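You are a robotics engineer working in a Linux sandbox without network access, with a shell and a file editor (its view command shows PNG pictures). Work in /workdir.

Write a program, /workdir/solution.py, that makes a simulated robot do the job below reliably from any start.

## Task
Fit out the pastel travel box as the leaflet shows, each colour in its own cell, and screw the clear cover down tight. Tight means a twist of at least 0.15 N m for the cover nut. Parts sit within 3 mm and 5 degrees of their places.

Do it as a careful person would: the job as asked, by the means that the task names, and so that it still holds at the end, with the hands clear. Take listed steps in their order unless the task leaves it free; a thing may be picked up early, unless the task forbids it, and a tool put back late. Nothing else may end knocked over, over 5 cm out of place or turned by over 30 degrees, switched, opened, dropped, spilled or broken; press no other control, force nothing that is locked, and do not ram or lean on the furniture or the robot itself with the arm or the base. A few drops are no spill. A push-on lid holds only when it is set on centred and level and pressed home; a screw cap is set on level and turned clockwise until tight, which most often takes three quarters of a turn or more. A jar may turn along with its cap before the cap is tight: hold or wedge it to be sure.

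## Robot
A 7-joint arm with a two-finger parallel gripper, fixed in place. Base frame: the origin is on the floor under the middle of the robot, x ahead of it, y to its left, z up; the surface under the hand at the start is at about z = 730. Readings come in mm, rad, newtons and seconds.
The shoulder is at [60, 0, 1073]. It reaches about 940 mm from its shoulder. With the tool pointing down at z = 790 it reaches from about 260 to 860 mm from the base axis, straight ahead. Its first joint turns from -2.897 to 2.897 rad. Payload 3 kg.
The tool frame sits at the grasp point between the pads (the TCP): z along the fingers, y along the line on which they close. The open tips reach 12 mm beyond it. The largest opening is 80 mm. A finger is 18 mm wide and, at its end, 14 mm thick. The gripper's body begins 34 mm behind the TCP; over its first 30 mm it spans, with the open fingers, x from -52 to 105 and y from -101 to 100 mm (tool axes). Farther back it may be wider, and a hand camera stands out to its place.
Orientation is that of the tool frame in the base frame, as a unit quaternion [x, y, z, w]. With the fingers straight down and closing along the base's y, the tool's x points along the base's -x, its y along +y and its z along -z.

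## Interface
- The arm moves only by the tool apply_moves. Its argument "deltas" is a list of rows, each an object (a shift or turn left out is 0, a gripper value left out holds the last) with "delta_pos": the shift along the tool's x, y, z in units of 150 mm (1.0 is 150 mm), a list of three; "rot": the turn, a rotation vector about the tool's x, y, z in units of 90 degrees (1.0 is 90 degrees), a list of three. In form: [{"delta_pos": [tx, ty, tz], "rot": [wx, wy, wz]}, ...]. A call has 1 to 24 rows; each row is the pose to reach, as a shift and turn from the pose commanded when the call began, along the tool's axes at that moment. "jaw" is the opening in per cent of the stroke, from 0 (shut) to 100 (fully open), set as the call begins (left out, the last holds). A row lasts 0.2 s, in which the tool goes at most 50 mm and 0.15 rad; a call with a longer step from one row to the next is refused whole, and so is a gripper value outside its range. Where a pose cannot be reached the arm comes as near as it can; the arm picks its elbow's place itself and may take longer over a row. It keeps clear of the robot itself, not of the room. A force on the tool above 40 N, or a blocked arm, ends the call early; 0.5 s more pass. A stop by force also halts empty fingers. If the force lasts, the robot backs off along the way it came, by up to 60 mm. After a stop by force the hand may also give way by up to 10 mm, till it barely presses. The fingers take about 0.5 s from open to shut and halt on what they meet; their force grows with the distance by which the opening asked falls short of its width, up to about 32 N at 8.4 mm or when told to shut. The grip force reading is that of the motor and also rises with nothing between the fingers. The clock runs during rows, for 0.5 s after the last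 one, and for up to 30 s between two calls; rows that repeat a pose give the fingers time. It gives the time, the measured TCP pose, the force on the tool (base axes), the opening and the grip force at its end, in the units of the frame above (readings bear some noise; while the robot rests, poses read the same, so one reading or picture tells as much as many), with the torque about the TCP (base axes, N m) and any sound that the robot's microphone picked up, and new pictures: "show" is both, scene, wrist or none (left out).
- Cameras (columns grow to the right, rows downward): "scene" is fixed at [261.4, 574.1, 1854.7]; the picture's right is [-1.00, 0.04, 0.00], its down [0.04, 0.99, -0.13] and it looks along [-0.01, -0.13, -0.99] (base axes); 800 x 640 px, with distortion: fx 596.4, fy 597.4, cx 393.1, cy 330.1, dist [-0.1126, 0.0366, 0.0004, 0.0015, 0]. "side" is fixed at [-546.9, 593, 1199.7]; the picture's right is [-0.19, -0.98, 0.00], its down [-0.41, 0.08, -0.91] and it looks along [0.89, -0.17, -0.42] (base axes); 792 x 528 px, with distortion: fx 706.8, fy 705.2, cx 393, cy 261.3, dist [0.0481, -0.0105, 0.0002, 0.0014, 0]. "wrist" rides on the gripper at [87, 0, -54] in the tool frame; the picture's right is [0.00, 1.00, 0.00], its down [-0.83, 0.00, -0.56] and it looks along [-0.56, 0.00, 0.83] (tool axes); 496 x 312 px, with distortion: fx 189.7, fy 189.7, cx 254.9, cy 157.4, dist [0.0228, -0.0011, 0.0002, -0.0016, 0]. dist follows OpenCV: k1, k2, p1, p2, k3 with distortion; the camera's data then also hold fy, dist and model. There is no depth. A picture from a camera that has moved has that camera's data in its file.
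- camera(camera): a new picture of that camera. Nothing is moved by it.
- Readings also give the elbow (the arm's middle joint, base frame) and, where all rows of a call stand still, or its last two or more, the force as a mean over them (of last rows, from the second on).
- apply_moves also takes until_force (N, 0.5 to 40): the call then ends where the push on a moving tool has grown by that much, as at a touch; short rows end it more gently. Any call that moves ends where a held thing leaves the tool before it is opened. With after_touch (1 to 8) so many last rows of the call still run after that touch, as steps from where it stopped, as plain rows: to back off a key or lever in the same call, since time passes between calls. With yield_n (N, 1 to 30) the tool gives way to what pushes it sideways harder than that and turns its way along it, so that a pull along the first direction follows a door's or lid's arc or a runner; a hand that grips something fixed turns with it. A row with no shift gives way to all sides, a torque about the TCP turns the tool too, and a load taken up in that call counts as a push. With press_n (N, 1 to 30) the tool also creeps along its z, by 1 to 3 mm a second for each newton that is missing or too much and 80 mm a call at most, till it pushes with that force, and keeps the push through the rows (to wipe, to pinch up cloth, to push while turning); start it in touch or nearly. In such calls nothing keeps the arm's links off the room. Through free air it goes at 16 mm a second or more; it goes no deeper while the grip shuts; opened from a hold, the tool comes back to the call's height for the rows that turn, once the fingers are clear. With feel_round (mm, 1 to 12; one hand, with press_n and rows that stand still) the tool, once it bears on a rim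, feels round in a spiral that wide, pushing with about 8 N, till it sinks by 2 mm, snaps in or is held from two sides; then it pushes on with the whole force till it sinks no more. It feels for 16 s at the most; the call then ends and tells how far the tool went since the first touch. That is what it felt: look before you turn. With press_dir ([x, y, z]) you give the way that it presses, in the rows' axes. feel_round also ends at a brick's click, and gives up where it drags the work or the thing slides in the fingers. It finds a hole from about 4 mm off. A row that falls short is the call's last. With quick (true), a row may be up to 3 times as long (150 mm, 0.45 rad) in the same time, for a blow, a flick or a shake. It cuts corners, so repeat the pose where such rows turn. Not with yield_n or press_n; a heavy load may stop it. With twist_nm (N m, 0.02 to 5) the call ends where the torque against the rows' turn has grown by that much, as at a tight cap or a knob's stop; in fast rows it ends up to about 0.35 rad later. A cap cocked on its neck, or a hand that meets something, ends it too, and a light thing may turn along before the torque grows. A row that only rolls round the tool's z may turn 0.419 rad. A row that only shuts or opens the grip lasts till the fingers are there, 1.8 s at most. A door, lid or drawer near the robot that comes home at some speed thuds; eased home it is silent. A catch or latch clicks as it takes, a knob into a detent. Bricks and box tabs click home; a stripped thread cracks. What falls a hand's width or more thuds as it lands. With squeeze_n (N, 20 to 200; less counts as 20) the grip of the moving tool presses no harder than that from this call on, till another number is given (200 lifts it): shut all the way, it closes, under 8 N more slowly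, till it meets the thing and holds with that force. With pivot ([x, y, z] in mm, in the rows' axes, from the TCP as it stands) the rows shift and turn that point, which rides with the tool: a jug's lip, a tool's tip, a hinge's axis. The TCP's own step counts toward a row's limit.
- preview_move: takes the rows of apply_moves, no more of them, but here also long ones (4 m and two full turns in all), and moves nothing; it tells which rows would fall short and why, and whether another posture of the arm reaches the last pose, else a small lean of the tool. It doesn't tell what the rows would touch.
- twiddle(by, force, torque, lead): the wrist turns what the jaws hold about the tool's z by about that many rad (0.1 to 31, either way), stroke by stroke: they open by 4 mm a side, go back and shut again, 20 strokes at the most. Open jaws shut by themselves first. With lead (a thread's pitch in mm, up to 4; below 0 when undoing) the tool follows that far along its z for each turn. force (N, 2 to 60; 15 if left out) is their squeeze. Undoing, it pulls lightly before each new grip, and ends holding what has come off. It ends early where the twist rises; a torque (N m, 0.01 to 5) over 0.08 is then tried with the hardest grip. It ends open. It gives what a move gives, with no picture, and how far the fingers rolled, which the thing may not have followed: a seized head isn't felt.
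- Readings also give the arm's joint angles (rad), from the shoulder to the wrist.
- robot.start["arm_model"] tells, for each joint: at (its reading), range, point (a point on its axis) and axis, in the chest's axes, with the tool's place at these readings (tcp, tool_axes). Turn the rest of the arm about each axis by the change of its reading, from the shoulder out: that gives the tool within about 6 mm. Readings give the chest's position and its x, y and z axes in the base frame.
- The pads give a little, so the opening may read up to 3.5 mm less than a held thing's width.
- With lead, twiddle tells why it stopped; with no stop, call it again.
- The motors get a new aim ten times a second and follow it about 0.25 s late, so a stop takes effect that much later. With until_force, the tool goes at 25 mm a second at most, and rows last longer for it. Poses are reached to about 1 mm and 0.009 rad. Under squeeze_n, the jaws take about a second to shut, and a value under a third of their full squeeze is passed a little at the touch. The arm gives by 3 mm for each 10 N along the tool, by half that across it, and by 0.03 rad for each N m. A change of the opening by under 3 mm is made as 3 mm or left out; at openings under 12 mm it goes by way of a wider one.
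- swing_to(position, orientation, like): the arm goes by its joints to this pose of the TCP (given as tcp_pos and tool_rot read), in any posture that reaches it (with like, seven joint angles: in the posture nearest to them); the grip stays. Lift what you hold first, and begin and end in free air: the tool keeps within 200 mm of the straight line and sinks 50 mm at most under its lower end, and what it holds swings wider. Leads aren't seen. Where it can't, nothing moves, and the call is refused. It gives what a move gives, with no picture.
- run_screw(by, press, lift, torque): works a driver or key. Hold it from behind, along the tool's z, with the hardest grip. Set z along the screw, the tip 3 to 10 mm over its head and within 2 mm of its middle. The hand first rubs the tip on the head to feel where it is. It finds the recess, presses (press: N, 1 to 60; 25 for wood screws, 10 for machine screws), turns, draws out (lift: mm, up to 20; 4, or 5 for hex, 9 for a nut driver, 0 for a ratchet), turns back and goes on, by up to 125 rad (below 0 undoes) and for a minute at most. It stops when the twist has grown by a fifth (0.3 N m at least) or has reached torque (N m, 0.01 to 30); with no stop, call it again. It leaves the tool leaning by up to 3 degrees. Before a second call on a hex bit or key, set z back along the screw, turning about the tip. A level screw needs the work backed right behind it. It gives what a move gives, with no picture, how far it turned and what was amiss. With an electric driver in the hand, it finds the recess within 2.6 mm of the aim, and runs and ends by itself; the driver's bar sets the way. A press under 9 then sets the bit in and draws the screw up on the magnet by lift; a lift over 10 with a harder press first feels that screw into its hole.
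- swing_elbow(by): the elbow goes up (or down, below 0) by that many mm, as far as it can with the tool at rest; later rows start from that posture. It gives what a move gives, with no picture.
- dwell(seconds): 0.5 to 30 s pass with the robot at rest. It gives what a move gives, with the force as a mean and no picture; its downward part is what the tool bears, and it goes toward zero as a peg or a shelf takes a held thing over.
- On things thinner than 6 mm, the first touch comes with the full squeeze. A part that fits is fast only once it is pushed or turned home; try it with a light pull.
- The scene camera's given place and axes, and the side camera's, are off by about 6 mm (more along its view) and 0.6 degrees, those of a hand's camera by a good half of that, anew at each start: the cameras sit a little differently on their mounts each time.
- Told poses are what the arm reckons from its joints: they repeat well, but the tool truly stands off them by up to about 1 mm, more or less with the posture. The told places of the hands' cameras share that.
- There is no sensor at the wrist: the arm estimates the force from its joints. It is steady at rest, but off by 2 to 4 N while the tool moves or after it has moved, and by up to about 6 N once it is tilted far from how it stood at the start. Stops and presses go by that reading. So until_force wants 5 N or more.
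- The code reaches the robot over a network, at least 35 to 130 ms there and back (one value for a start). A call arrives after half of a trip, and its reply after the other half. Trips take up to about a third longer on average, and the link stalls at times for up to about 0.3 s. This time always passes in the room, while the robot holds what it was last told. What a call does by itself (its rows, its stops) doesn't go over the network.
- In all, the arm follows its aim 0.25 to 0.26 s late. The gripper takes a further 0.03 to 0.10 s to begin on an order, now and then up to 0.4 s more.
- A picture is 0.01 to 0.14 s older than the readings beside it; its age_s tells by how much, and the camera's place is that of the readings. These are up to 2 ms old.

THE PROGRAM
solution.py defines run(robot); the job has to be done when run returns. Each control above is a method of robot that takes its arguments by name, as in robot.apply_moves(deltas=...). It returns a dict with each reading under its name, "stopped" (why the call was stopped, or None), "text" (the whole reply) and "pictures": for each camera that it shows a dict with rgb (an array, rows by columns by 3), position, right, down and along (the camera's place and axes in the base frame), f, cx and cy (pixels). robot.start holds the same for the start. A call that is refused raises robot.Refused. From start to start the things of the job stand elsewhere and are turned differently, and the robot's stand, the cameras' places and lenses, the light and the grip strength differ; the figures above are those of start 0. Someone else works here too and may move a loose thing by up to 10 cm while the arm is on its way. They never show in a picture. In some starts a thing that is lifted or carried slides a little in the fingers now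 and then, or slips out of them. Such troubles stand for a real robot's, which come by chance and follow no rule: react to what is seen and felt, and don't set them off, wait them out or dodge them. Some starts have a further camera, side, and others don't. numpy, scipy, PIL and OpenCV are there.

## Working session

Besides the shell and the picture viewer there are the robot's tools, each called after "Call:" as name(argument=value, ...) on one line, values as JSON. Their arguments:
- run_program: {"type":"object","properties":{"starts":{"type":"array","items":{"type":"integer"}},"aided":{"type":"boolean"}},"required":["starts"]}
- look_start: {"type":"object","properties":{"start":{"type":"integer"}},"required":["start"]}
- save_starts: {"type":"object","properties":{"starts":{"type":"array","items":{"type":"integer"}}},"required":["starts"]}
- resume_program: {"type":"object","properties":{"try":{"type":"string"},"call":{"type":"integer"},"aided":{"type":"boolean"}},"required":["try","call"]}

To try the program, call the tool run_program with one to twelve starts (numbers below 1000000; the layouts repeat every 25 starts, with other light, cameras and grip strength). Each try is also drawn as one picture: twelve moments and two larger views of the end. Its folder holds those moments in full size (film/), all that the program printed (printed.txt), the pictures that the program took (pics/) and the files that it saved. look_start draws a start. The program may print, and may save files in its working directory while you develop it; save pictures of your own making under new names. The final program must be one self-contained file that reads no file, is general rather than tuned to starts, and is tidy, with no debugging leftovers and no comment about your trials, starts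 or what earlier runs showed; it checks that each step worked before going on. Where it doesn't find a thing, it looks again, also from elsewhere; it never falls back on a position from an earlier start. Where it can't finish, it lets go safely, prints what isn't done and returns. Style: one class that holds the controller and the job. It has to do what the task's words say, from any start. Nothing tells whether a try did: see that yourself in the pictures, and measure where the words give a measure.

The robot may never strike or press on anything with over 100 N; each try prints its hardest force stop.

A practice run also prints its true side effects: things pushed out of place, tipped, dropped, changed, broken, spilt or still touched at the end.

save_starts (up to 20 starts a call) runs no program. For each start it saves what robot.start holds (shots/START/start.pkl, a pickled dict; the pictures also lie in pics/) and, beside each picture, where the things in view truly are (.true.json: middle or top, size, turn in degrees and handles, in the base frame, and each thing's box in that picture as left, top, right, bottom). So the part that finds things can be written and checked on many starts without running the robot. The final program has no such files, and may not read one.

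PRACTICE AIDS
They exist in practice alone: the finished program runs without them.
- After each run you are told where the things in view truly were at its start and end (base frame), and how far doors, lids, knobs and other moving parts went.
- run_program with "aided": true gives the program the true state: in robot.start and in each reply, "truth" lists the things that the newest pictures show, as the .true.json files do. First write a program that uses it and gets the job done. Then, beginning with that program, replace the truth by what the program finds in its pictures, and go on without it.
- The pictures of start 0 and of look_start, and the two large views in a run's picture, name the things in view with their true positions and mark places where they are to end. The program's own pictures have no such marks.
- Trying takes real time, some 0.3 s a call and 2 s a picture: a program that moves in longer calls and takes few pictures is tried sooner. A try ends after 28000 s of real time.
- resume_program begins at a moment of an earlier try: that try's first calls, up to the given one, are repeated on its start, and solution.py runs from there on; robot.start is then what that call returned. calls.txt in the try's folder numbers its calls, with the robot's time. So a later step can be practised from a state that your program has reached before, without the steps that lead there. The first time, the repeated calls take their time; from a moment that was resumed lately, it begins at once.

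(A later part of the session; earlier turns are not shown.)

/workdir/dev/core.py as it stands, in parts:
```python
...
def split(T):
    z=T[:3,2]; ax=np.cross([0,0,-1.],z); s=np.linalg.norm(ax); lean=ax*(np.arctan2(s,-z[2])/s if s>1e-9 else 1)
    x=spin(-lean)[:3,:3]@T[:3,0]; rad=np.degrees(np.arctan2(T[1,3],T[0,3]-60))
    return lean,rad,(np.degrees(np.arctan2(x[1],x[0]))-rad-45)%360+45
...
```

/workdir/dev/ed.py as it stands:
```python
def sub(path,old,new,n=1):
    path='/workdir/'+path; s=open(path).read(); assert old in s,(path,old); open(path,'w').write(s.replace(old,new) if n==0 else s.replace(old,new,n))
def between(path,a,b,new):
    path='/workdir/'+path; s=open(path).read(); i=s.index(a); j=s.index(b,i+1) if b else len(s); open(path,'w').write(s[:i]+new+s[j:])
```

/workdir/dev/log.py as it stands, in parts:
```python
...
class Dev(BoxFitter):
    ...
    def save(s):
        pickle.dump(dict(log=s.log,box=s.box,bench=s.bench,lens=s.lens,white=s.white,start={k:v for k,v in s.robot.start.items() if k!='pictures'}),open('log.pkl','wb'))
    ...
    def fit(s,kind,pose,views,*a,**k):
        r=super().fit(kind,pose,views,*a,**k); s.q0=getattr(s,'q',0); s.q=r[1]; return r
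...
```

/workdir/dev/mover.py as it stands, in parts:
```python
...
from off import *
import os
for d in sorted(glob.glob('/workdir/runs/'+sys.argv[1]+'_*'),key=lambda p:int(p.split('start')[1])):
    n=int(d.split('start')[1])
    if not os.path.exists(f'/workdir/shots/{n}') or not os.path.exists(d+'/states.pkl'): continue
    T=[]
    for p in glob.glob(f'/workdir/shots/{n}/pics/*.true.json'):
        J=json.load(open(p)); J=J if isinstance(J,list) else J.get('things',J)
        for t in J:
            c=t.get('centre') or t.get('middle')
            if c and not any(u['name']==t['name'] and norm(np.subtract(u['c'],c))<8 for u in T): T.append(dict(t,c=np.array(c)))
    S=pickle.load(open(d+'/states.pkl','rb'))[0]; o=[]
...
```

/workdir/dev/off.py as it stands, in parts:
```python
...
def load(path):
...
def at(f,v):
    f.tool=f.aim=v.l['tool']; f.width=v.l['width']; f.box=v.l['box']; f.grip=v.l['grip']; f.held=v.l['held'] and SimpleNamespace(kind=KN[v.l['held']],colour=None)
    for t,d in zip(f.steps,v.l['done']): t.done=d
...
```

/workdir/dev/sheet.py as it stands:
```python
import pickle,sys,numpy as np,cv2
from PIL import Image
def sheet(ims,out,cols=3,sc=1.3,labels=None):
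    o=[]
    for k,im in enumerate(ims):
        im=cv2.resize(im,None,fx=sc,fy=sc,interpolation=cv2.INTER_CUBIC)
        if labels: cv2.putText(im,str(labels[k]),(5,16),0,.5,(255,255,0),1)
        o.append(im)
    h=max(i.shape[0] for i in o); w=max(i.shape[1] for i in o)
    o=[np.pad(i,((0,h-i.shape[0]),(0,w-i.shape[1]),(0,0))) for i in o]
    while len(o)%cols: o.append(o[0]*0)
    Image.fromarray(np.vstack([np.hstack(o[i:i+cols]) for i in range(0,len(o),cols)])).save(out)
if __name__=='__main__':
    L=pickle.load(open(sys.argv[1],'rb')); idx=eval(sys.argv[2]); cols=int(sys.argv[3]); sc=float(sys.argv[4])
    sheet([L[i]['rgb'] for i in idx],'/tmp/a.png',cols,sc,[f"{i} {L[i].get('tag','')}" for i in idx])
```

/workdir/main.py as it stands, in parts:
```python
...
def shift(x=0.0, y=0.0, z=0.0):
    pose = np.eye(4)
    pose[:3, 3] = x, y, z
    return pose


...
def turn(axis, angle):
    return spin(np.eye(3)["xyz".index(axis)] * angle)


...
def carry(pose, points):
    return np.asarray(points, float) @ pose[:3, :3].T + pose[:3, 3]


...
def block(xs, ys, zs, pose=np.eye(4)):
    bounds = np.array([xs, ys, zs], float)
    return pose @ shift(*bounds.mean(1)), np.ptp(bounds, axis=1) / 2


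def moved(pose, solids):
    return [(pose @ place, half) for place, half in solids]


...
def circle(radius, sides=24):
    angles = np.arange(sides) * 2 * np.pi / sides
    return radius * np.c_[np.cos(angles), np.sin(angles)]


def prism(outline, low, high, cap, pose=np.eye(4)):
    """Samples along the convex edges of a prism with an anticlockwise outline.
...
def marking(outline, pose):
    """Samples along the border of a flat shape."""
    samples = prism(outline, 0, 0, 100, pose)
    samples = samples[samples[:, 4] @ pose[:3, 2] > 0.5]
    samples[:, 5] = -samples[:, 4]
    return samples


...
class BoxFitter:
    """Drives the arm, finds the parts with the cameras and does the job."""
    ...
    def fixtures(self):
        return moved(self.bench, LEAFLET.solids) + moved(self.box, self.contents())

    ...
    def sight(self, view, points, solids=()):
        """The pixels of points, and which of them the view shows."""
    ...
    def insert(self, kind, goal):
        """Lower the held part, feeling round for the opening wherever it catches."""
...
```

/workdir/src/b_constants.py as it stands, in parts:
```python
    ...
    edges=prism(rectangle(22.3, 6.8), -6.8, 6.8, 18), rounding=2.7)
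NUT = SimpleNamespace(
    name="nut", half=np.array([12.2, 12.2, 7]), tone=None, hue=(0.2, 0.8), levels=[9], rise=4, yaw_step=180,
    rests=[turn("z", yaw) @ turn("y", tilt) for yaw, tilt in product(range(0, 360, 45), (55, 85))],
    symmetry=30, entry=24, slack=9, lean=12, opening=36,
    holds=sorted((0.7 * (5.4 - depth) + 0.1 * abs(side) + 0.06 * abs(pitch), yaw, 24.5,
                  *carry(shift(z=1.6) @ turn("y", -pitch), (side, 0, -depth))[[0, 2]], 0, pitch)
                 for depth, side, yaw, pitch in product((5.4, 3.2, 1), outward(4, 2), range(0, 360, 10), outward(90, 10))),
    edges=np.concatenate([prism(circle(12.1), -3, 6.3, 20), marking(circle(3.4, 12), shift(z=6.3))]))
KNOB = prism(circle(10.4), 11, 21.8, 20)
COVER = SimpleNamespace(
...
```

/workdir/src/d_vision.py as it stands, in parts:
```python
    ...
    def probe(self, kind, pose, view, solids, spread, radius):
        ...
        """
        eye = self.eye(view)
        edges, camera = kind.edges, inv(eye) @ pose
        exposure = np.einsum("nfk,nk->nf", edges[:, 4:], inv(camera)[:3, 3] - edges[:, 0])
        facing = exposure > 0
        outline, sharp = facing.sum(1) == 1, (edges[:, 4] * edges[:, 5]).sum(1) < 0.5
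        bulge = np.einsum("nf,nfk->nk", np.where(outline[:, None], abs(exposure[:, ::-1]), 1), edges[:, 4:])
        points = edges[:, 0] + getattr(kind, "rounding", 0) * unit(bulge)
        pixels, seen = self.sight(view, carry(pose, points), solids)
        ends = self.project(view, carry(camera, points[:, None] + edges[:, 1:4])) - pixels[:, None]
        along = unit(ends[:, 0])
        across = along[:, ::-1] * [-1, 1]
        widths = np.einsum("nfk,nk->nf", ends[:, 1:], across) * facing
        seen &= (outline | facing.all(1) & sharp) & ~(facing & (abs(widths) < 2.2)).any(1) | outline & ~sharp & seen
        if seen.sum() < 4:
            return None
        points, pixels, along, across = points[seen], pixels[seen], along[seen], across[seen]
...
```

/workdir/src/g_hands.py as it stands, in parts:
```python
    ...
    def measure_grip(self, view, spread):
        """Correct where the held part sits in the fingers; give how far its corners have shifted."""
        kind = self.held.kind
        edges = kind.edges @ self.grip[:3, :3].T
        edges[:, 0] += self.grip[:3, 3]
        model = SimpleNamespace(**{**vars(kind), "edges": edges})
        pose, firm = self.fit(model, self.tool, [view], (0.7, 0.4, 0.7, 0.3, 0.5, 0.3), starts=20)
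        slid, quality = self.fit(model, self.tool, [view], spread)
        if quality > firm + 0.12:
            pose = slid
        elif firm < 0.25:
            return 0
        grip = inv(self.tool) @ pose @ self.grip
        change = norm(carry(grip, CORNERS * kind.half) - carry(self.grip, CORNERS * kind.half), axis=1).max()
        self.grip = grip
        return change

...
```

```bash
cd /workdir && for d in runs/045_*; do echo "# $d"; awk '/== [0-9]/{s=$4" "$5} /TROUBLE|sound|Error|FAULT/{sub(/ +TROUBLE/,""); $1="";$2=""; print "  ["s"]",substr($0,1,75)}' $d/dbg.txt | grep -v "dropped$" | uniq -c | cut -c6-; done
```

```text
# runs/045_start64
 1   [2 short]   FAULT drop [-59.2 61.0 92.1 | 90.9 p0.0 r-0.1]
 5   [2 short]   the short divider is not to be seen
# runs/045_start65
 1   [3 long]   FAULT drop [0.5 8.7 94.9 | 0.1 p0.1 r0.0]
 1   [7 red]   FAULT part 56
 1   [8 pink]   the pastel is not where it was
 1   [8 pink]   FAULT box 55
 1   [14 grey]   FAULT drop [-122.6 1.7 105.8 | 4.4 p0.0 r-0.1]
 1   [14 grey]   the grey pastel is not to be seen
 1   [18 nut]   FAULT drop [143.5 -0.1 114.9 | 0.0 p-0.1 r-0.1]
# runs/045_start66
 1   [1 short]   FAULT drop [-23.1 9.5 93.1 | -78.7 p-2.0 r0.3]
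 1   [6 orange]   FAULT part 33
 1   [7 red]   the pastel is not where it was
 1   [11 blue]   FAULT box 76
 1   [15 brown]   FAULT drop [-80.4 -72.4 106.2 | 1.8 p3.6 r-0.3]
 1   [19 nut]   FAULT drop [34.8 -80.2 109.0 | 13.9 p-0.4 r-0.1]
 5   [19 nut]   the nut is not on its stud
# runs/045_start68
 1   [3 long]   FAULT drop [-0.4 -50.4 91.0 | 0.2 p0.0 r0.0]
 6   [4 long]   the long divider is not to be seen
# runs/045_start69
 1   [4 long]   FAULT drop [0.1 -28.5 94.9 | -0.2 p0.1 r-0.1]
 1   [7 red]   FAULT part 31
 1   [8 pink]   the pastel is not where it was
 1   [11 blue]   FAULT box 30
 1   [14 grey]   FAULT drop [-56.9 -21.7 110.8 | 178.8 p0.0 r0.0]
 1   [18 nut]   the nut did not come up
 1   [19 nut]   the way was cut short (the arm fell short)
 1   [19 nut]   FAULT drop [-20.6 -77.1 110.4 | 16.7 p0.0 r-0.1]
 4   [19 nut]   the nut is not on its stud
# runs/045_start70
 1   [4 long]   FAULT drop [-0.2 -37.8 94.1 | -0.1 p-0.1 r-0.0]
 1   [4 long]   the long divider is not home
 1   [4 long]   the long divider does not go in
 1   [7 red]   FAULT part 46
 1   [8 pink]   the pastel is not where it was
 1   [11 blue]   FAULT box 65
 1   [12 purple]   the pastel is not where it was
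 1   [13 white]   FAULT drop [-96.3 -38.4 108.6 | 0.1 p0.1 r0.0]
 1   [13 white]   the hand cannot get at the pastel
 1   [19 nut]   FAULT drop [-2.5 -41.7 111.8 | 44.1 p-0.1 r0.2]
# runs/045_start80
 1   [3 long]   FAULT drop [-0.2 8.9 95.0 | 0.0 p-0.0 r-0.2]
 3   [3 long]   the long divider does not go in
 1   [3 long]   the hand cannot get at the long divider
 6   [4 long]   the hand cannot get at the long divider
# runs/045_start82
 1   [2 short]   FAULT drop [24.9 35.8 93.8 | -60.0 p-5.3 r3.1]
 1   [5 yellow]   FAULT part 35
 1   [6 orange]   the pastel is not where it was
 1   [11 blue]   FAULT box 63
 1   [14 grey]   FAULT drop [-75.2 -15.6 107.8 | 7.1 p1.0 r1.3]
 1   [14 grey]   the grey pastel is not to be seen
 1   [18 nut]   FAULT drop [172.7 4.3 113.4 | 26.7 p-0.2 r-0.1]
```

```bash
cd /workdir && sh() { awk "/$2/{c++} c>=1" runs/045_start$1/dbg.txt | grep -v " box \[\|regain\|settle" | sed 's/stopped in row \([0-9]*\): the force on the tool changed.*/row \1/' | cut -c1-5,13-${4:-125} | head -$3; }; sh 66 "FAULT drop .34" 24; echo; sh 69 "FAULT drop .-20.6" 20; echo; grep -B6 -A3 "STOP.*40 N\|STOP.*above\|STOP.*force stop" runs/045_start70/dbg.txt | cut -c1-150 | head -20; grep STOP runs/045_start70/dbg.txt | grep -v "changed by" | cut -c1-170
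```

```text
 887    FAULT drop [34.8 -80.2 109.0 | 13.9 p-0.4 r-0.1]
 889    TROUBLE dropped
 889  == recover
 942  survey 1 to pic 251
 942      nut 0.54 [37.3 -93.3 12.1 | -93.6 p87.6 r-0.0]
 942  == 19 nut real 1169
 944    locate [252]  [36.6 -97.2 12.3 | -93.2 p88.1 r-0.0] 0.52
 946    locate [253]  [36.5 -97.2 12.6 | -93.2 p88.8 r0.0] 0.54
 948    locate [253, 254]  [36.3 -97.5 13.8 | -92.6 p88.5 r-0.0] 0.48
 952    take [37.5 -99.8 19.1 | -93.2 p-1.2 r10.0] gap 1.1 cost 12.7 direct False t 6.2 w 23.4 [-2.3 0.0 6.5 | 90.0 p-
 952    set down [20.0 -150.0 15.7 | -104.6 p56.6 r15.5]
 956    STOP [21.5 -155.3 17.9 | -86.1 p-31.8 r-0.2] F [ 0.3  0.6 -1.5] w 23.4 row 5
 961    locate [255]  [19.2 -157.2 11.3 | -149.5 p51.8 r-0.0] 0.32
 964    locate [255, 256]  [19.3 -157.4 6.9 | -149.5 p0.0 r-0.0] 0.53
 966    locate [255, 257]  [20.0 -157.4 5.3 | -149.5 p0.0 r-0.0] 0.56
 970    take [19.3 -157.4 15.1 | -69.5 p-0.0 r0.0] gap 3.1 cost 0.0 direct True t 0.0 w 24.8 [-0.5 0.0 7.9 | 80.0 p0.0
 972    grip 258 [-0.5 0.2 8.0 | 80.0 p-0.0 r-0.2] 0.46 0.55 0.3
 974    grip 259 [-0.8 0.5 7.9 | 80.0 p-0.1 r-0.4] 0.42 0.5 0.5
 975    goal [-143.0 -0.1 48.9 | -40.0 p-0.4 r0.0] off [0.2 0.2 -20.3 | 0.2 p-0.3 r0.2]
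 980    TROUBLE the nut is not on its stud
 980  == recover
1035  survey 1 to pic 285
1035      nut 0.59 [-144.8 0.7 37.4 | -0.6 p-0.4 r-3.5]
1035  == 19 nut real 1366

1096    FAULT drop [-20.6 -77.1 110.4 | 16.7 p0.0 r-0.1]
1098    TROUBLE dropped
1098  == recover
1151  survey 1 to pic 334
1151      nut 0.61 [-11.1 -112.2 5.1 | -0.0 p0.0 r0.0]
1151  == 19 nut real 1431
1153    locate [335]  [-11.3 -113.2 7.0 | 0.0 p0.0 r-0.0] 0.69
1155    locate [335, 336]  [-11.7 -112.4 4.1 | 0.1 p-0.9 r3.4] 0.5
1157    locate [335, 337]  [-11.4 -113.3 5.9 | 0.1 p0.0 r-0.0] 0.53
1159    locate [335, 338]  [-11.8 -112.5 4.0 | -0.1 p-1.7 r3.2] 0.49
1163    take [-11.4 -113.3 14.1 | -59.9 p0.0 r0.0] gap 2.1 cost 1.4 direct True t 0.4 w 23.2 [0.7 0.0 9.8 | -60.0 p-0.
1165    grip 339 [0.2 -0.2 8.5 | -60.1 p1.9 r-3.3] 0.36 0.5 2.6
1167    grip 340 [0.4 -0.2 8.6 | -60.1 p1.9 r-3.3] 0.49 0.5 0.2
1168    goal [-144.7 0.7 49.5 | -60.0 p3.8 r0.0] off [0.5 0.2 -20.2 | 0.0 p-0.2 r0.0]
1169    STOP [-145.5 0.8 50.5 | -60.0 p3.9 r0.1] F [-0.9 -1.1  0.1] w 23.2 row 6
1176    TROUBLE the nut is not on its stud
1176  == recover
1233  survey 1 to pic 366
1233      nut 0.61 [-140.4 1.9 37.7 | -0.6 p-0.9 r-2.6]
1233  == 19 nut real 1509

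 641  936.2    STOP [9.6 112.6 49.5 | -3.1 p-0.0 r-0.3] F [ 1.2 -3.2  5.8] w 18.4 stopped in row 2: the force on the tool passed its limit at 43 N (the readings are from 
```

```bash
cd /workdir && cat > /tmp/t2.py <<'EOF'
import sys; sys.path.insert(0,'/workdir/dev')
from off import *
ims=[]
for r,k in (('045_start64',-4),('045_start68',-5),('045_start66',-1),('045_start69',-1)):
    f,V=load(r); ims.append(V[k].rgb)
from PIL import Image
Image.fromarray(np.vstack([np.hstack(ims[:2]),np.hstack(ims[2:])])).save('/tmp/v.png')
EOF
python /tmp/t2.py
```

```text
(no output)
```

View /tmp/v.png

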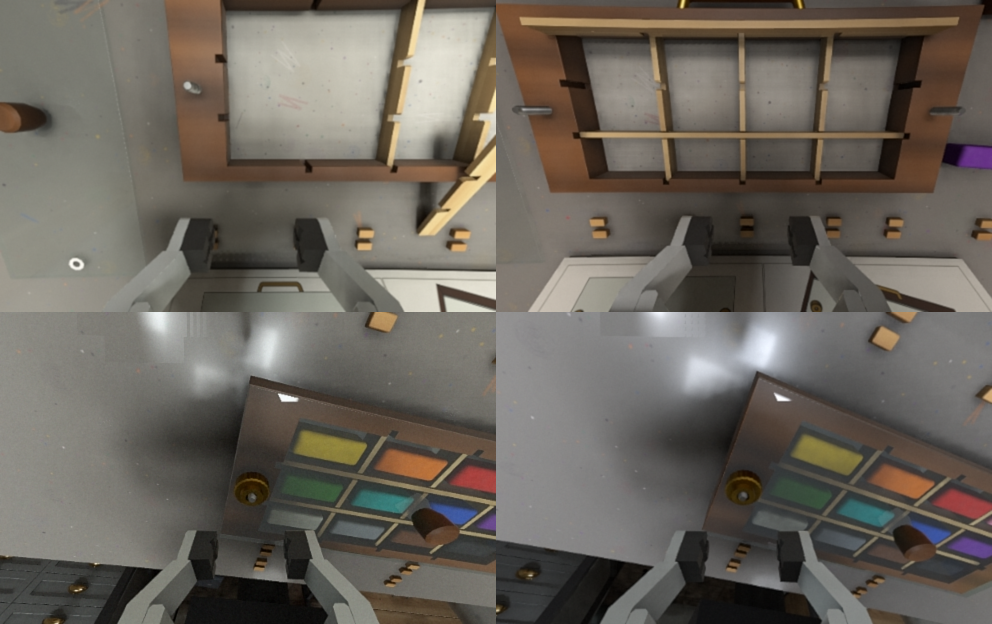

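```bash
cd /workdir && cat > /tmp/t3.py <<'EOF'
import sys; sys.path.insert(0,'/workdir/dev')
from off import *
ims=[]
for r,L in (('039_start46',[(193,(440.1,39.9,3.8)),(194,(440.1,39.9,3.8)),(195,(440.1,39.9,3.8)),(222,(160.7,-120.7,7))]),('045_start66',[(252,(36.5,-97.2,12)),(254,(36.5,-97.2,12)),(255,(19.3,-157.4,7)),(256,(19.3,-157.4,7))]),('045_start69',[(335,(-11.3,-113,7)),(336,(-11.3,-113,7))]),('043_start68',[(143,(186.1,-120.5,7)),(144,(186.1,-120.5,7))])):
    f,V=load(r)
    for n,p in L:
        v=V[n]; px=f.sight(v,carry(f.bench,[p]))[0][0]
        ims.append(cv2.resize(cv2.getRectSubPix(v.rgb,(56,56),tuple(map(float,px))),None,fx=4,fy=4,interpolation=cv2.INTER_CUBIC))
from PIL import Image
Image.fromarray(np.vstack([np.hstack(ims[i:i+4]) for i in (0,4,8)])).save('/tmp/v.png')
EOF
python /tmp/t3.py
```

```text
(no output)
```

View /tmp/v.png

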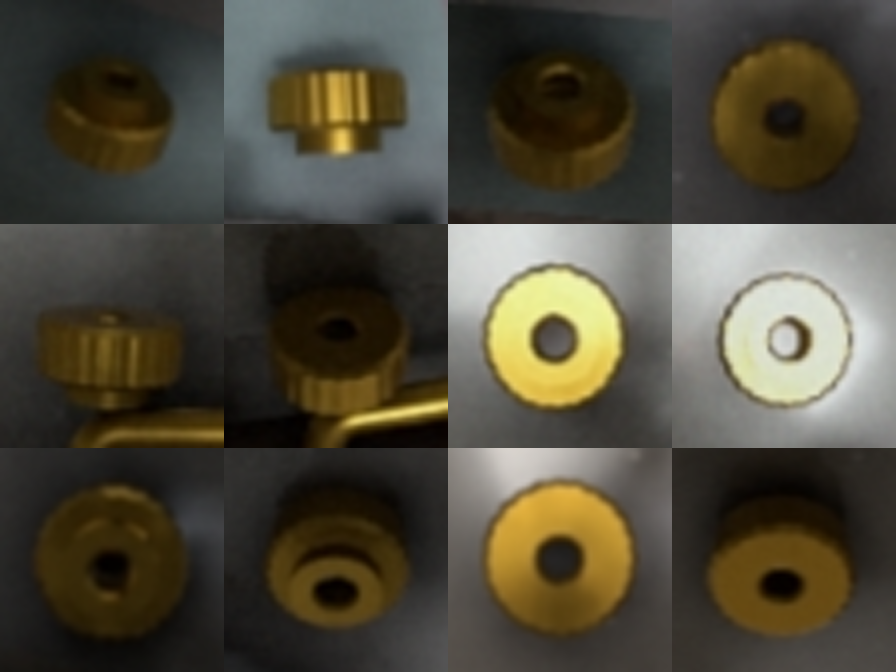

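```bash
cd /workdir && cp -r src /tmp/src_043 && cat > /tmp/e3.py <<'EOF'
import sys; sys.path.insert(0,'/workdir/dev')
from ed import *
sub('src/b_constants.py','''    edges=np.concatenate([prism(circle(12.1), -3, 6.3, 20), marking(circle(3.4, 12), shift(z=6.3))]))
''','''    edges=np.concatenate([prism(circle(12.1), -3, 6.3, 20), marking(circle(3.4, 12), shift(z=6.3)),
                          BOSS[BOSS[:, 0, 2] < -3.1], marking(circle(3.4, 12), shift(z=-7))]),
    core=[block((-10.5, 10.5), (-4.5, 4.5), (-2.8, 6.1), turn("z", yaw)) for yaw in range(0, 180, 45)])
''')
sub('src/b_constants.py','NUT = Simple','BOSS = prism(circle(7.2, 20), -7, -3, 10)\nNUT = Simple')
sub('src/d_vision.py','self.sight(view, carry(pose, points), solids)','self.sight(view, carry(pose, points), [*solids, *moved(pose, getattr(kind, "core", []))])')
sub('src/g_hands.py','''"edges": edges})''','''"edges": edges, "core": moved(self.grip, getattr(kind, "core", []))})''')
EOF
python /tmp/e3.py; dev/mk.sh dev/log.py; cat > /tmp/t4.py <<'EOF'
import sys,re; sys.path.insert(0,'/workdir/dev')
from off import *
np.set_printoptions(precision=2)
def one(d):
    cv2.setNumThreads(0)
    f,V=load(d); cur=None; out=[]
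    for l in open(d+'/dbg.txt'):
        w=l.split()
        if len(w)>4 and w[2]=='==': cur=w[4]
        m=re.search(r'locate \[([\d, ]+)\]  \[(\S+) (\S+) (\S+) \| (\S+) p(\S+) r(\S+)\] (\S+)',l)
        if cur=='nut' and m:
            vs=[V[int(k)] for k in m[1].split(',')]; x,y,z,yaw,p,r,q=map(float,m.groups()[1:]); at(f,vs[-1])
            P=f.bench@shift(x,y,z)@turn('z',yaw)@turn('y',-p)
            if abs(p)<8: P=f.bench@shift(x,y,7-8.3*(abs(x)>420)+34*(z>30))@turn('z',yaw); F=P@turn('x',180); sp=(3,3,.7,.3,.3,0)
            else: F=P@shift(z=3.3)@turn('x',180); sp=(1,1,1,3,3,0)
            a=f.fit(NUT,P,vs,sp,f.fixtures())[1]; b=f.fit(NUT,F,vs,sp,f.fixtures())[1]
            out.append((d[-11:],m[1],p,q,a,b))
    return out
if __name__=='__main__':
    from multiprocessing import Pool
    R=sum(Pool(2).map(one,sorted(glob.glob('/workdir/runs/039_*')+glob.glob('/workdir/runs/04[35]_*'))),[])
    for n in (1,2):
        A=np.array([r[3:] for r in R if abs(r[2])<8 and len(r[1].split(','))==n]); print(n,len(A),A.mean(0),np.percentile(A[:,1]-A[:,2],[0,2,5,10,25,50]))
    for r in R:
        if abs(r[2])>=8 or r[4]-r[5]<0.03: print(*r[:3],np.array(r[3:]))
EOF
python /tmp/t4.py | head -60
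```

```text
1 58 [0.68 0.67 0.53] [-0.01  0.01  0.01  0.03  0.07  0.13]
2 69 [0.64 0.64 0.42] [-0.03 -0.02  0.05  0.18  0.22  0.24]
039_start46 160 54.4 [0.59 0.6  0.51]
039_start46 160, 161 55.1 [0.6  0.61 0.54]
039_start46 193 54.7 [0.37 0.45 0.46]
039_start46 193, 194 81.3 [0.49 0.59 0.5 ]
039_start46 193, 195 84.2 [0.54 0.55 0.53]
039_start46 196 58.0 [0.54 0.13 0.1 ]
039_start54 200 -0.0 [0.61 0.61 0.6 ]
039_start54 208 0.0 [0.62 0.62 0.63]
039_start62 144 48.8 [0.57 0.54 0.46]
039_start62 144, 145 49.2 [0.6  0.54 0.49]
043_start65 147 53.2 [0.53 0.53 0.44]
043_start65 147, 148 53.9 [0.58 0.53 0.46]
043_start67 142 65.9 [0.55 0.54 0.45]
043_start67 142, 143 66.9 [0.53 0.55 0.45]
043_start70 141 -0.0 [0.65 0.66 0.63]
043_start80 140 -0.1 [0.73 0.65 0.64]
043_start80 149 -0.0 [0.65 0.65 0.63]
043_start81 174 52.2 [0.54 0.59 0.58]
043_start81 174, 175 52.5 [0.55 0.6  0.59]
045_start65 279 52.2 [0.55 0.56 0.46]
045_start65 279, 280 52.0 [0.56 0.55 0.48]
045_start66 252 88.1 [0.52 0.5  0.53]
045_start66 253 88.8 [0.54 0.5  0.53]
045_start66 253, 254 88.5 [0.48 0.49 0.53]
045_start66 255 51.8 [0.32 0.38 0.43]
045_start66 255, 257 0.0 [0.56 0.57 0.54]
045_start69 282 87.9 [0.3  0.18 0.09]
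045_start69 335, 336 -0.9 [0.5  0.48 0.51]
045_start69 335, 337 0.0 [0.53 0.52 0.52]
045_start69 335, 338 -1.7 [0.49 0.47 0.49]
045_start70 333 -0.0 [0.65 0.65 0.62]
045_start82 313 -0.0 [0.65 0.65 0.63]
```

```bash
cd /workdir && cat > /tmp/t5.py <<'EOF'
import sys,re; sys.path.insert(0,'/workdir/dev')
from off import *
np.set_printoptions(precision=2)
cv2.setNumThreads(0)
C=[('039_start46',[193,194],(440.3,39.9,3.3,-173,87),0),('039_start46',[193,195],(440.3,39.9,3.3,-173,87),0),('045_start66',[252],(36.5,-97.2,12.3,-93,88),1),('045_start66',[253,254],(36.5,-97.2,12.3,-93,88),1),
('045_start66',[255,256],(19.3,-157.4,7,0,0),2),('045_start66',[255,257],(19.3,-157.4,7,0,0),2),('045_start69',[335,336],(-11.3,-113,7,0,0),2),('045_start69',[335,337],(-11.3,-113,7,0,0),2)]
for r,ns in (('039_start46',[160,161]),('039_start62',[144,145]),('043_start65',[147,148]),('043_start81',[174,175]),('043_start68',[143,144])):
    l=[l for l in open('/workdir/runs/'+r+'/dbg.txt') if f'locate {ns}' in l][0]
    C.append((r,ns,tuple(map(float,re.search(r'\[(\S+) (\S+) (\S+) \| (\S+) p(\S+)',l).groups())),0))
F={r:load(r) for r in {c[0] for c in C}}
def model(lo,hi,r,b,h,dense=1):
    B=prism(circle(r,int(20*dense)),b,lo,10)
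    return SimpleNamespace(tone=None,edges=np.concatenate([prism(circle(12.1),lo,hi,20),marking(circle(3.4,12),shift(z=hi)),B[B[:,0,2]<lo-.1],marking(circle(h,12),shift(z=b))]),
      core=[block((-10.5,10.5),(-4.5,4.5),(lo+.2,hi-.2),turn("z",y)) for y in range(0,180,45)])
def ev(a):
    M=model(*a); o=[]
    for r,ns,(x,y,z,yaw,p),k in C:
        f,V=F[r]; vs=[V[n] for n in ns]; at(f,vs[-1]); P=f.bench@shift(x,y,z)@turn('z',yaw)@turn('y',-p)
        if abs(p)<8: Q=P@shift(z=-.7)@turn('x',180); sp=(3,3,.7,.3,.3,0)
        else: Q=P@shift(z=3.3)@turn('x',180); sp=(1,1,1,3,3,0)
        q=[f.fit(M,T,vs,sp,f.fixtures())[1] for T in (P,Q)]; o.append(q[::-1] if k else q)
    o=np.array(o); return f'{a} {o[:,0].mean():.3f} {(o[:,0]-o[:,1]).mean():.3f} {o[:,0]-o[:,1]}'
if __name__=='__main__':
    from multiprocessing import Pool
    print(*Pool(2).map(ev,eval(sys.argv[1])),sep='\n')
EOF
python /tmp/t5.py "[(-3,6.3,r,b,3.4) for r in (6.8,7.2,7.6) for b in (-6.5,-7,-7.6)]+[(lo,hi,7.2,-7,3.4) for lo,hi in ((-2.5,6.3),(-3,7),(-2.2,7))]+[(-3,6.3,7.2,-7,3.4,1.6)]"
```

```text
bash:  8828 Killed                     python /tmp/t5.py "[(-3,6.3,r,b,3.4) for r in (6.8,7.2,7.6) for b in (-6.5,-7,-7.6)]+[(lo,hi,7.2,-7,3.4) for lo,hi in ((-2.5,6.3),(-3,7),(-2.2,7))]+[(-3,6.3,7.2,-7,3.4,1.6)]"
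```

```bash
cd /workdir && python - <<'EOF'
s=open('/tmp/t5.py').read()
s=s.replace("F={r:load(r) for r in {c[0] for c in C}}","""import os
if not os.path.exists('/tmp/nuts.pkl'):
    Z={}
    for r in {c[0] for c in C}:
        f,V=load(r); ns={n for c in C if c[0]==r for n in c[1]}
        Z[r]=(f.D['start'],f.bench,f.lens,f.white,{n:V[n] for n in ns}); del f,V
    pickle.dump(Z,open('/tmp/nuts.pkl','wb'))
F={}
for r,(st,b,l,w,V) in pickle.load(open('/tmp/nuts.pkl','rb')).items():
    f=BoxFitter(SimpleNamespace(start=st)); f.bench,f.lens,f.white=b,l,w; F[r]=f,V""")
open('/tmp/t5.py','w').write(s)
EOF
python /tmp/t5.py "[(-3,6.3,r,b,3.4) for r in (6.8,7.2,7.6) for b in (-6.5,-7,-7.6)]+[(lo,hi,7.2,-7,3.4) for lo,hi in ((-2.5,6.3),(-3,7),(-2.2,7))]+[(-3,6.3,7.2,-7,3.4,1.6)]"
```

```text
(-3, 6.3, 6.8, -6.5, 3.4) 0.533 0.025 [ 0.06 -0.03 -0.01  0.02 -0.06 -0.05  0.02 -0.03  0.05  0.04  0.02  0.05  0.25]
(-3, 6.3, 6.8, -7, 3.4) 0.543 0.033 [ 0.09 -0.02  0.03  0.05 -0.06 -0.04  0.01 -0.04  0.05  0.04  0.06  0.03  0.24]
(-3, 6.3, 6.8, -7.6, 3.4) 0.549 0.040 [ 0.08  0.02  0.02  0.05 -0.06 -0.06 -0.01 -0.04  0.08  0.06  0.11  0.03  0.23]
(-3, 6.3, 7.2, -6.5, 3.4) 0.537 0.027 [ 0.07 -0.01 -0.01  0.01 -0.07 -0.04  0.03 -0.02  0.04  0.05  0.04  0.02  0.25]
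(-3, 6.3, 7.2, -7, 3.4) 0.552 0.042 [ 0.1   0.01  0.03  0.05 -0.08 -0.03  0.03 -0.    0.07  0.05  0.07  0.02  0.24]
(-3, 6.3, 7.2, -7.6, 3.4) 0.557 0.052 [ 0.1   0.04  0.01  0.05 -0.07 -0.02  0.04 -0.    0.1   0.07  0.11  0.05  0.21]
(-3, 6.3, 7.6, -6.5, 3.4) 0.540 0.027 [ 0.06  0.   -0.01  0.   -0.07 -0.05  0.03  0.    0.05  0.05  0.05 -0.01  0.25]
(-3, 6.3, 7.6, -7, 3.4) 0.558 0.050 [ 0.1   0.03  0.02  0.04 -0.07 -0.02  0.05  0.01  0.08  0.06  0.08  0.03  0.22]
(-3, 6.3, 7.6, -7.6, 3.4) 0.565 0.062 [ 0.11  0.06  0.    0.06 -0.06 -0.    0.06  0.04  0.11  0.07  0.11  0.06  0.2 ]
(-2.5, 6.3, 7.2, -7, 3.4) 0.542 0.049 [ 0.09  0.02  0.02  0.06 -0.08 -0.04  0.01  0.    0.08  0.09  0.11  0.05  0.23]
(-3, 7, 7.2, -7, 3.4) 0.525 0.056 [ 0.12  0.02  0.03  0.02 -0.08 -0.    0.05 -0.01  0.07  0.08  0.14  0.01  0.27]
(-2.2, 7, 7.2, -7, 3.4) 0.550 0.059 [ 0.09  0.03  0.02  0.06 -0.09 -0.04  0.05  0.01  0.1   0.08  0.12  0.05  0.28]
(-3, 6.3, 7.2, -7, 3.4, 1.6) 0.539 0.046 [ 0.11  0.    0.04  0.07 -0.13 -0.08  0.02 -0.03  0.1   0.07  0.12  0.03  0.29]
```

```bash
cd /workdir && python /tmp/t5.py "[(lo,hi,r,b,3.4) for lo,hi in ((-2.4,6.6),(-2.2,7),(-2.6,6.4)) for r,b in ((7.6,-7.2),(7.6,-7.7),(8,-7.5))]"; sh() { awk "/$2/{c++} c>=1" runs/045_start$1/dbg.txt | grep -v " box \[\|regain\|settle" | sed 's/stopped in row \([0-9]*\): the force on the tool changed.*/row \1/' | cut -c1-5,13-${4:-125} | head -$3; }; sh 70 "FAULT drop .-96" 44 | grep -v "^.\{5\}      [a-z]* 0\.[0-9]* \[" 
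```

```text
(-2.4, 6.6, 7.6, -7.2, 3.4) 0.557 0.074 [ 0.12  0.05  0.01  0.06 -0.08 -0.    0.07  0.04  0.11  0.08  0.11  0.07  0.34]
(-2.4, 6.6, 7.6, -7.7, 3.4) 0.546 0.065 [ 0.07  0.01  0.01  0.08 -0.09 -0.01  0.06  0.01  0.09  0.08  0.1   0.08  0.34]
(-2.4, 6.6, 8, -7.5, 3.4) 0.535 0.080 [ 0.1   0.    0.05  0.13 -0.15 -0.02  0.06  0.01  0.12  0.13  0.14  0.14  0.32]
(-2.2, 7, 7.6, -7.2, 3.4) 0.551 0.071 [ 0.09  0.02  0.01  0.07 -0.07 -0.    0.07  0.03  0.1   0.08  0.1   0.08  0.35]
(-2.2, 7, 7.6, -7.7, 3.4) 0.543 0.061 [ 0.04  0.01  0.02  0.08 -0.07 -0.01  0.06  0.02  0.06  0.06  0.09  0.07  0.36]
(-2.2, 7, 8, -7.5, 3.4) 0.523 0.066 [ 0.05 -0.02  0.06  0.13 -0.15 -0.02  0.06  0.02  0.09  0.08  0.12  0.12  0.33]
(-2.6, 6.4, 7.6, -7.2, 3.4) 0.559 0.064 [ 0.12  0.05  0.    0.05 -0.07 -0.01  0.07  0.04  0.11  0.09  0.1   0.06  0.22]
(-2.6, 6.4, 7.6, -7.7, 3.4) 0.554 0.061 [ 0.09  0.02  0.02  0.08 -0.08 -0.    0.06  0.02  0.09  0.11  0.1   0.08  0.21]
(-2.6, 6.4, 8, -7.5, 3.4) 0.542 0.084 [ 0.12  0.03  0.04  0.12 -0.15 -0.03  0.05  0.03  0.12  0.12  0.19  0.13  0.31]
 739    FAULT drop [-96.3 -38.4 108.6 | 0.1 p0.1 r0.0]
 741    TROUBLE dropped
 741  == recover
 795  survey 7 to pic 266
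 795      cover 0.66 [282.9 -0.1 2.8 | 90.0 p0.0 r-0.1]
 795      brown 0.68 [-184.3 -139.3 9.6 | 126.2 p-0.0 r0.1]
 795      black 0.69 [-301.1 -31.4 9.8 | 53.0 p0.0 r-0.0]
 795      grey 0.55 [-277.0 163.7 9.5 | 167.6 p0.0 r-0.0]
 795      white 0.57 [-95.6 -58.3 14.8 | 1.9 p5.3 r1.9]
 795      nut 0.71 [380.6 -181.1 7.4 | 0.0 p0.1 r-0.0]
 795      nut 0.64 [406.8 -135.3 7.1 | 0.0 p0.0 r-0.0]
 795  == 13 white real 1026
 795    no grasp [-95.6 -58.3 14.8 | 1.9 p5.3 r1.9] 0.9
 797    locate [267] white [-96.2 -57.5 16.5 | -0.2 p3.4 r1.7] 0.68
 799    locate [268] brown [-184.2 -139.3 9.5 | 125.9 p-0.0 r0.0] 0.8
 801    locate [268, 269] brown [-184.2 -139.2 9.5 | 126.1 p0.0 r0.0] 0.72
 805    take [-184.2 -139.3 24.0 | -54.1 p0.0 r0.0] gap 12.0 cost 0.0 direct True t 0.0 w 18.2 [-0.0 -0.0 13.9 | 180.0
 805    set down [-280.0 -150.0 9.5 | 125.9 p0.0 r0.0]
 808    STOP [-278.4 -131.6 23.2 | -53.9 p-0.1 r0.2] F [-0.7 -1.   2.2] w 18.2 row 5
 810    no grasp [-96.2 -57.5 16.5 | -0.2 p3.4 r1.7] 1.2
 812    locate [270] white [-96.6 -56.2 16.3 | -1.0 p0.9 r7.1] 0.63
 812    no grasp [-96.6 -56.2 16.3 | -1.0 p0.9 r7.1] 1.1
 812    take [-184.2 -139.3 24.0 | -54.1 p0.0 r0.0] gap 12.0 cost 0.0 direct True t 1.1 w 40.2 
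 812    TROUBLE the hand cannot get at the pastel
 812  == recover
 864  survey 7 to pic 295
 864      cover 0.67 [283.0 0.2 3.0 | 90.0 p0.0 r-0.0]
 864      black 0.74 [-301.0 -31.2 9.6 | 53.1 p0.0 r-0.0]
 864      brown 0.68 [-280.5 -149.5 9.8 | 126.4 p-0.0 r0.0]
 864      grey 0.58 [-276.7 163.6 9.6 | 167.8 p0.0 r-0.0]
 864      white 0.53 [-96.2 -57.4 18.5 | -0.2 p-1.2 r-1.9]
 864      nut 0.7 [380.8 -181.1 7.3 | -0.0 p0.0 r0.0]
 864      nut 0.67 [407.0 -135.2 7.1 | 0.0 p0.0 r-0.0]
 864  == 13 white real 1095
 866    inspect 296 [1.0 -1.0 0.0 | 1.0 p0.0 r0.0] 0.85 white
 866    drag [-96.4 -57.6 40.0 | 90.6 p0.0 r0.0] -> [-97.4 -56.7 40.0 | 89.6 p0.0 r0.0]
 869    STOP [-95.2 -38.9 40.1 | 91.0 p0.0 r0.3] F [ 0.  -0.7  1. ] w 0.0 row 8
 875    inspect 297 [1.0 0.2 0.0 | 0.0 p0.0 r0.0] 0.77 white
 875  == 14 grey real 1107
 877    locate [298] grey [-276.6 163.8 9.3 | 165.4 p10.9 r1.3] 0.5
 879    locate [298, 299] grey [-276.8 163.8 9.2 | 167.1 p0.1 r-0.0] 0.46
 881    locate [298, 300] grey [-276.9 163.6 9.4 | 168.5 p0.1 r0.0] 0.42
 885    take [-271.6 160.1 23.4 | -14.0 p9.9 r-6.1] gap 5.9 cost 5.0 direct False t 0.5 w 18.8 [-8.7 -0.0 13.5 | 180.0
 885    set down [-220.0 50.0 9.5 | 168.4 p0.0 r0.0]
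```

```bash
cd /workdir && grep -B12 -A8 "passed its limit" runs/045_start70/dbg.txt | grep -v "regain" | sed 's/stopped in row \([0-9]*\): the force on the tool changed.*/row \1/' | cut -c1-5,13-130; echo; grep -A22 "== 12 purple" runs/043_start70/dbg.txt | sed 's/stopped in row \([0-9]*\): the force on the tool changed.*/row \1/' | cut -c1-5,13-130 | head -16
```

```text
 622    grip 202 [-0.2 0.8 14.5 | 0.1 p0.0 r0.1] 0.61 0.64 0.9
 624    box [203] [-0.1 -0.1 0.0 | 0.0 p0.0 r0.0] 0.6 0.65 
 624    grip 203 [-0.4 1.1 14.0 | 0.1 p0.1 r0.1] 0.65 0.65 0.6
 625    goal [32.3 1.1 43.3 | 0.1 p0.1 r-0.1] off [0.0 0.3 -15.0 | -0.0 p0.0 r0.0]
 630    box [204] [0.1 -0.3 0.0 | 0.1 p0.0 r0.0] 0.64 0.66 
 630    inspect 204 [0.8 0.7 0.0 | -1.0 p0.0 r0.0] 0.81 blue
 630  FAULT box 65
 630  == 12 purple real 865
 632    locate [205] purple [-204.4 115.2 9.5 | 139.9 p0.0 r-0.0] 0.68
 634    locate [205, 206] purple [-204.5 115.3 9.5 | 139.8 p0.0 r-0.0] 0.62
 638    take [-201.5 106.3 23.5 | -40.1 p-0.0 r-12.0] gap 4.6 cost 5.0 direct False t 0.9 w 19.4 [-8.1 -0.0 14.1 | 180.0 p0
 638    set down [20.0 50.0 9.5 | 169.7 p0.0 r0.0]
 641    STOP [9.6 112.6 49.5 | -3.1 p-0.0 r-0.3] F [ 1.2 -3.2  5.8] w 18.4 stopped in row 2: the force on the tool passed i
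 646    locate [207] purple [20.0 50.0 9.5 | 169.7 p0.0 r0.0] 0.62
 646    take [20.0 50.0 24.0 | -10.3 p0.0 r0.0] gap 4.5 cost 0.1 direct True t 0.0 w 40.2 
 646    TROUBLE the pastel is not where it was
 646  == recover
 650  box [208] [-6.4 -0.4 0.0 | 7.0 p0.0 r0.0] 0.31 0.39 
 650  box [208] [-11.2 38.0 0.0 | 7.0 p0.0 r0.0] 0.7 0.69 
 699  survey 8 to pic 232

 341  == 12 purple real 481
 343    locate [94] purple [-204.2 115.1 9.4 | 140.0 p0.0 r0.0] 0.66
 345    locate [94, 95] purple [-204.2 115.2 9.5 | 139.8 p0.0 r-0.0] 0.61
 349    take [-201.3 106.1 23.4 | -40.0 p-0.0 r-12.0] gap 4.6 cost 5.0 direct False t 1.1 w 19.2 [-7.9 -0.0 14.5 | 180.0 p0
 349    set down [-200.0 50.0 9.5 | 79.9 p0.0 r0.0]
 352    STOP [-201.3 63.3 25.5 | -99.7 p-0.1 r-0.1] F [-0.8 -0.9  0.1] w 19.2 row 5
 356    locate [96] purple [-203.4 50.5 9.5 | 80.0 p0.0 r-0.0] 0.81
 358    locate [96, 97] purple [-203.3 50.5 9.6 | 80.1 p0.0 r-0.0] 0.72
 362    take [-203.4 50.5 24.0 | -100.0 p-0.0 r-0.0] gap 4.5 cost 0.0 direct True t 0.0 w 18.2 [0.6 -0.0 14.4 | 180.0 p0.0 
 364    box [98] [0.4 0.5 0.0 | 0.1 p0.0 r0.0] 0.69 0.7 
 364    grip 98 [-0.3 -0.5 13.7 | 179.9 p-0.1 r0.1] 0.56 0.64 1.3
 366    box [99] [-0.3 -0.1 0.0 | -0.0 p0.0 r0.0] 0.69 0.72 
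 366    grip 99 [-0.3 -0.4 13.8 | 180.0 p-0.0 r0.0] 0.66 0.66 0.2
 367    goal [95.7 0.4 43.2 | 180.0 p0.0 r0.0] off [-0.4 -0.2 -15.2 | 0.2 p-0.1 r-0.0]
 372    box [100] [0.2 -0.1 0.0 | 0.1 p0.0 r0.0] 0.7 0.7 
 372    inspect 100 [-1.0 0.2 0.0 | 1.0 p0.0 r0.0] 0.57 purple
```

```bash
cd /workdir && awk "/FAULT drop/{c++} c>=1" runs/045_start80/dbg.txt | grep -v " box \[\|regain\|settle\|survey\|== rec" | grep -v "^.\{12\}      \(cover\|nut\|[a-z]*\) 0\.[0-9]* \[" | sed 's/stopped in row \([0-9]*\): the force on the tool changed.*/row \1/; s/ F \[.*w / w /' | cut -c1-5,13-120 | awk '!/STOP/ || (++n%3==0)' | head -74
```

```text
 196    FAULT drop [-0.2 8.9 95.0 | 0.0 p-0.0 r-0.2]
 198    TROUBLE dropped
 251      long divider 0.57 [0.2 -155.4 8.8 | -0.0 p-0.1 r-0.3]
 251      cover 0.71 [283.1 0.2 2.9 | 90.0 p-0.0 r-0.2]
 251      brown 0.77 [-515.3 4.1 1.0 | 76.9 p0.0 r0.0]
 251      red 0.73 [-197.8 -21.0 9.6 | 141.6 p-0.0 r0.0]
 251      blue 0.73 [-466.7 -115.0 0.8 | 127.5 p0.0 r0.1]
 251      green 0.68 [-196.9 -93.9 9.6 | 110.4 p-0.0 r0.1]
 251      purple 0.69 [-203.8 65.0 9.5 | 114.0 p0.0 r-0.0]
 251      black 0.72 [-390.8 -55.0 9.9 | 106.4 p0.0 r0.0]
 251      yellow 0.64 [-292.4 -20.1 9.7 | 0.0 p-0.0 r0.0]
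 251      orange 0.69 [-533.2 -127.9 0.9 | 155.6 p-0.0 r0.1]
 251      teal 0.6 [-292.9 40.2 9.9 | -3.3 p-0.0 r0.0]
 251      pink 0.6 [-362.6 -168.9 9.6 | 20.5 p-0.1 r-0.1]
 251      white 0.6 [-260.8 -70.8 9.7 | 97.8 p-0.0 r-0.0]
 251      grey 0.57 [-343.6 46.3 9.4 | 81.0 p0.0 r0.0]
 251      nut 0.73 [416.2 -67.9 7.4 | 0.0 p0.0 r-0.0]
 251      nut 0.69 [383.1 -171.1 7.6 | -0.0 p0.0 r0.0]
 251  == 3 long divider real 407
 253    locate [79]  [0.9 -154.6 8.0 | 0.1 p-0.0 r0.0] 0.58
 255    locate [79, 80]  [0.4 -155.0 8.4 | 0.0 p-0.0 r0.0] 0.61
 259    take [46.9 -154.6 19.0 | 0.1 p-0.0 r-0.0] gap 7.0 cost 0.1 direct True t 0.0 w 3.4 [-45.2 0.0 10.8 | 0.0 
 261    grip 81 [-45.7 0.2 10.7 | 0.1 p0.0 r-0.0] 0.57 0.57 0.7
 264    grip 82 [-45.7 0.3 10.7 | 0.1 p0.0 r-0.1] 0.59 0.59 0.2
 265    goal [45.7 19.4 27.7 | 0.1 p0.0 r0.1] off [-0.7 -1.6 -30.5 | 0.0 p-0.0 r0.1]
 270    STOP [45.4 20.0 58.2 | 0.2 p0.1 r0.2] w 2
 276    STOP [45.7 20.3 58.5 | 0.0 p-0.1 r-0.1] w 2
 277    TROUBLE the long divider does not go in
 281  set down [380.0 10.0 8.0 | -90.2 p0.0 r0.0]
 338      long divider 0.56 [379.6 9.2 8.7 | 89.7 p-0.0 r-0.1]
 338      cover 0.71 [283.0 -0.4 2.8 | 90.0 p0.1 r-0.1]
 338      red 0.72 [-197.9 -21.2 9.5 | 141.5 p0.0 r0.0]
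 338      blue 0.72 [-466.8 -115.0 0.7 | 127.5 p0.0 r0.1]
 338      brown 0.73 [-515.4 4.1 1.0 | 77.0 p0.0 r0.1]
 338      black 0.73 [-391.0 -55.0 9.9 | 106.5 p0.0 r0.0]
 338      yellow 0.65 [-293.0 -20.1 9.8 | -0.1 p0.0 r0.1]
 338      green 0.64 [-196.9 -94.2 9.7 | 110.7 p-0.0 r0.0]
 338      orange 0.68 [-533.3 -127.8 1.0 | 155.2 p0.0 r0.1]
 338      purple 0.65 [-204.1 65.0 9.5 | 114.0 p0.0 r0.0]
 338      teal 0.62 [-292.9 40.1 9.8 | -3.2 p-0.0 r0.0]
 338      pink 0.6 [-362.9 -169.0 9.4 | 20.5 p-0.0 r-0.1]
 338      white 0.56 [-261.1 -71.0 9.7 | 96.7 p-0.0 r0.0]
 338      grey 0.56 [-343.7 46.1 9.4 | 80.8 p0.0 r0.1]
 338      nut 0.74 [416.2 -68.3 7.4 | 1.0 p3.8 r-0.9]
 338      nut 0.69 [382.9 -171.3 7.6 | 0.0 p0.1 r-0.0]
 338  == 3 long divider real 586
 340    locate [109]  [380.1 8.3 8.9 | 89.7 p0.2 r-2.9] 0.72
 343    locate [109, 110]  [380.0 8.6 9.1 | 89.7 p0.1 r-3.4] 0.63
 347    take [379.4 -37.7 19.7 | -90.3 p-0.2 r-2.9] gap 6.6 cost 0.0 direct True t 0.0 w 3.4 [-45.8 0.0 10.7 | 18
 349    grip 111 [-46.1 0.2 10.5 | -179.9 p-0.1 r-0.0] 0.59 0.6 0.6
 352    grip 112 [-46.6 0.3 10.4 | -179.8 p-0.1 r0.0] 0.6 0.6 0.6
 353    goal [46.6 19.4 27.5 | 0.2 p0.1 r0.0] off [0.2 -0.8 -30.8 | 0.1 p-0.1 r0.0]
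 356    STOP [46.9 20.2 58.3 | 0.1 p0.1 r-0.1] w 2
 362    STOP [47.1 20.0 58.3 | 0.0 p0.1 r0.1] w 2
 365    TROUBLE the long divider does not go in
 369  set down [380.0 30.0 8.0 | 89.8 p0.0 r0.0]
 427      long divider 0.58 [379.5 29.2 9.1 | 90.1 p-0.0 r-0.1]
 427      cover 0.69 [283.0 -0.4 3.1 | 90.0 p-0.0 r-0.1]
 427      brown 0.77 [-515.3 4.0 1.2 | 76.9 p-0.0 r0.1]
 427      blue 0.72 [-466.8 -114.9 0.9 | 127.5 p0.0 r0.1]
 427      green 0.7 [-197.2 -93.9 9.6 | 110.6 p-0.0 r0.0]
 427      black 0.72 [-391.1 -54.8 10.1 | 106.7 p0.0 r0.0]
 427      purple 0.7 [-204.1 65.1 9.6 | 113.8 p0.0 r-0.0]
 427      red 0.67 [-198.1 -21.1 9.4 | 141.3 p0.0 r0.1]
 427      orange 0.68 [-533.5 -127.8 1.1 | 155.1 p0.0 r0.1]
 427      teal 0.64 [-292.8 39.8 9.8 | -4.5 p-0.1 r-0.0]
 427      yellow 0.62 [-292.8 -20.0 9.8 | -0.3 p-0.0 r0.0]
 427      pink 0.6 [-363.0 -168.6 9.9 | 20.5 p-0.0 r-0.1]
 427      grey 0.58 [-343.8 46.2 9.4 | 81.5 p0.0 r0.0]
 427      white 0.53 [-261.1 -70.7 9.7 | 97.1 p0.0 r-0.0]
 427      nut 0.71 [415.8 -68.4 7.5 | -0.0 p0.0 r0.0]
 427      nut 0.67 [382.8 -171.4 7.8 | 0.0 p0.1 r-0.0]
 427  == 3 long divider real 715
 429    locate [139]  [379.9 28.4 9.2 | 90.2 p0.6 r-2.5] 0.72
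```

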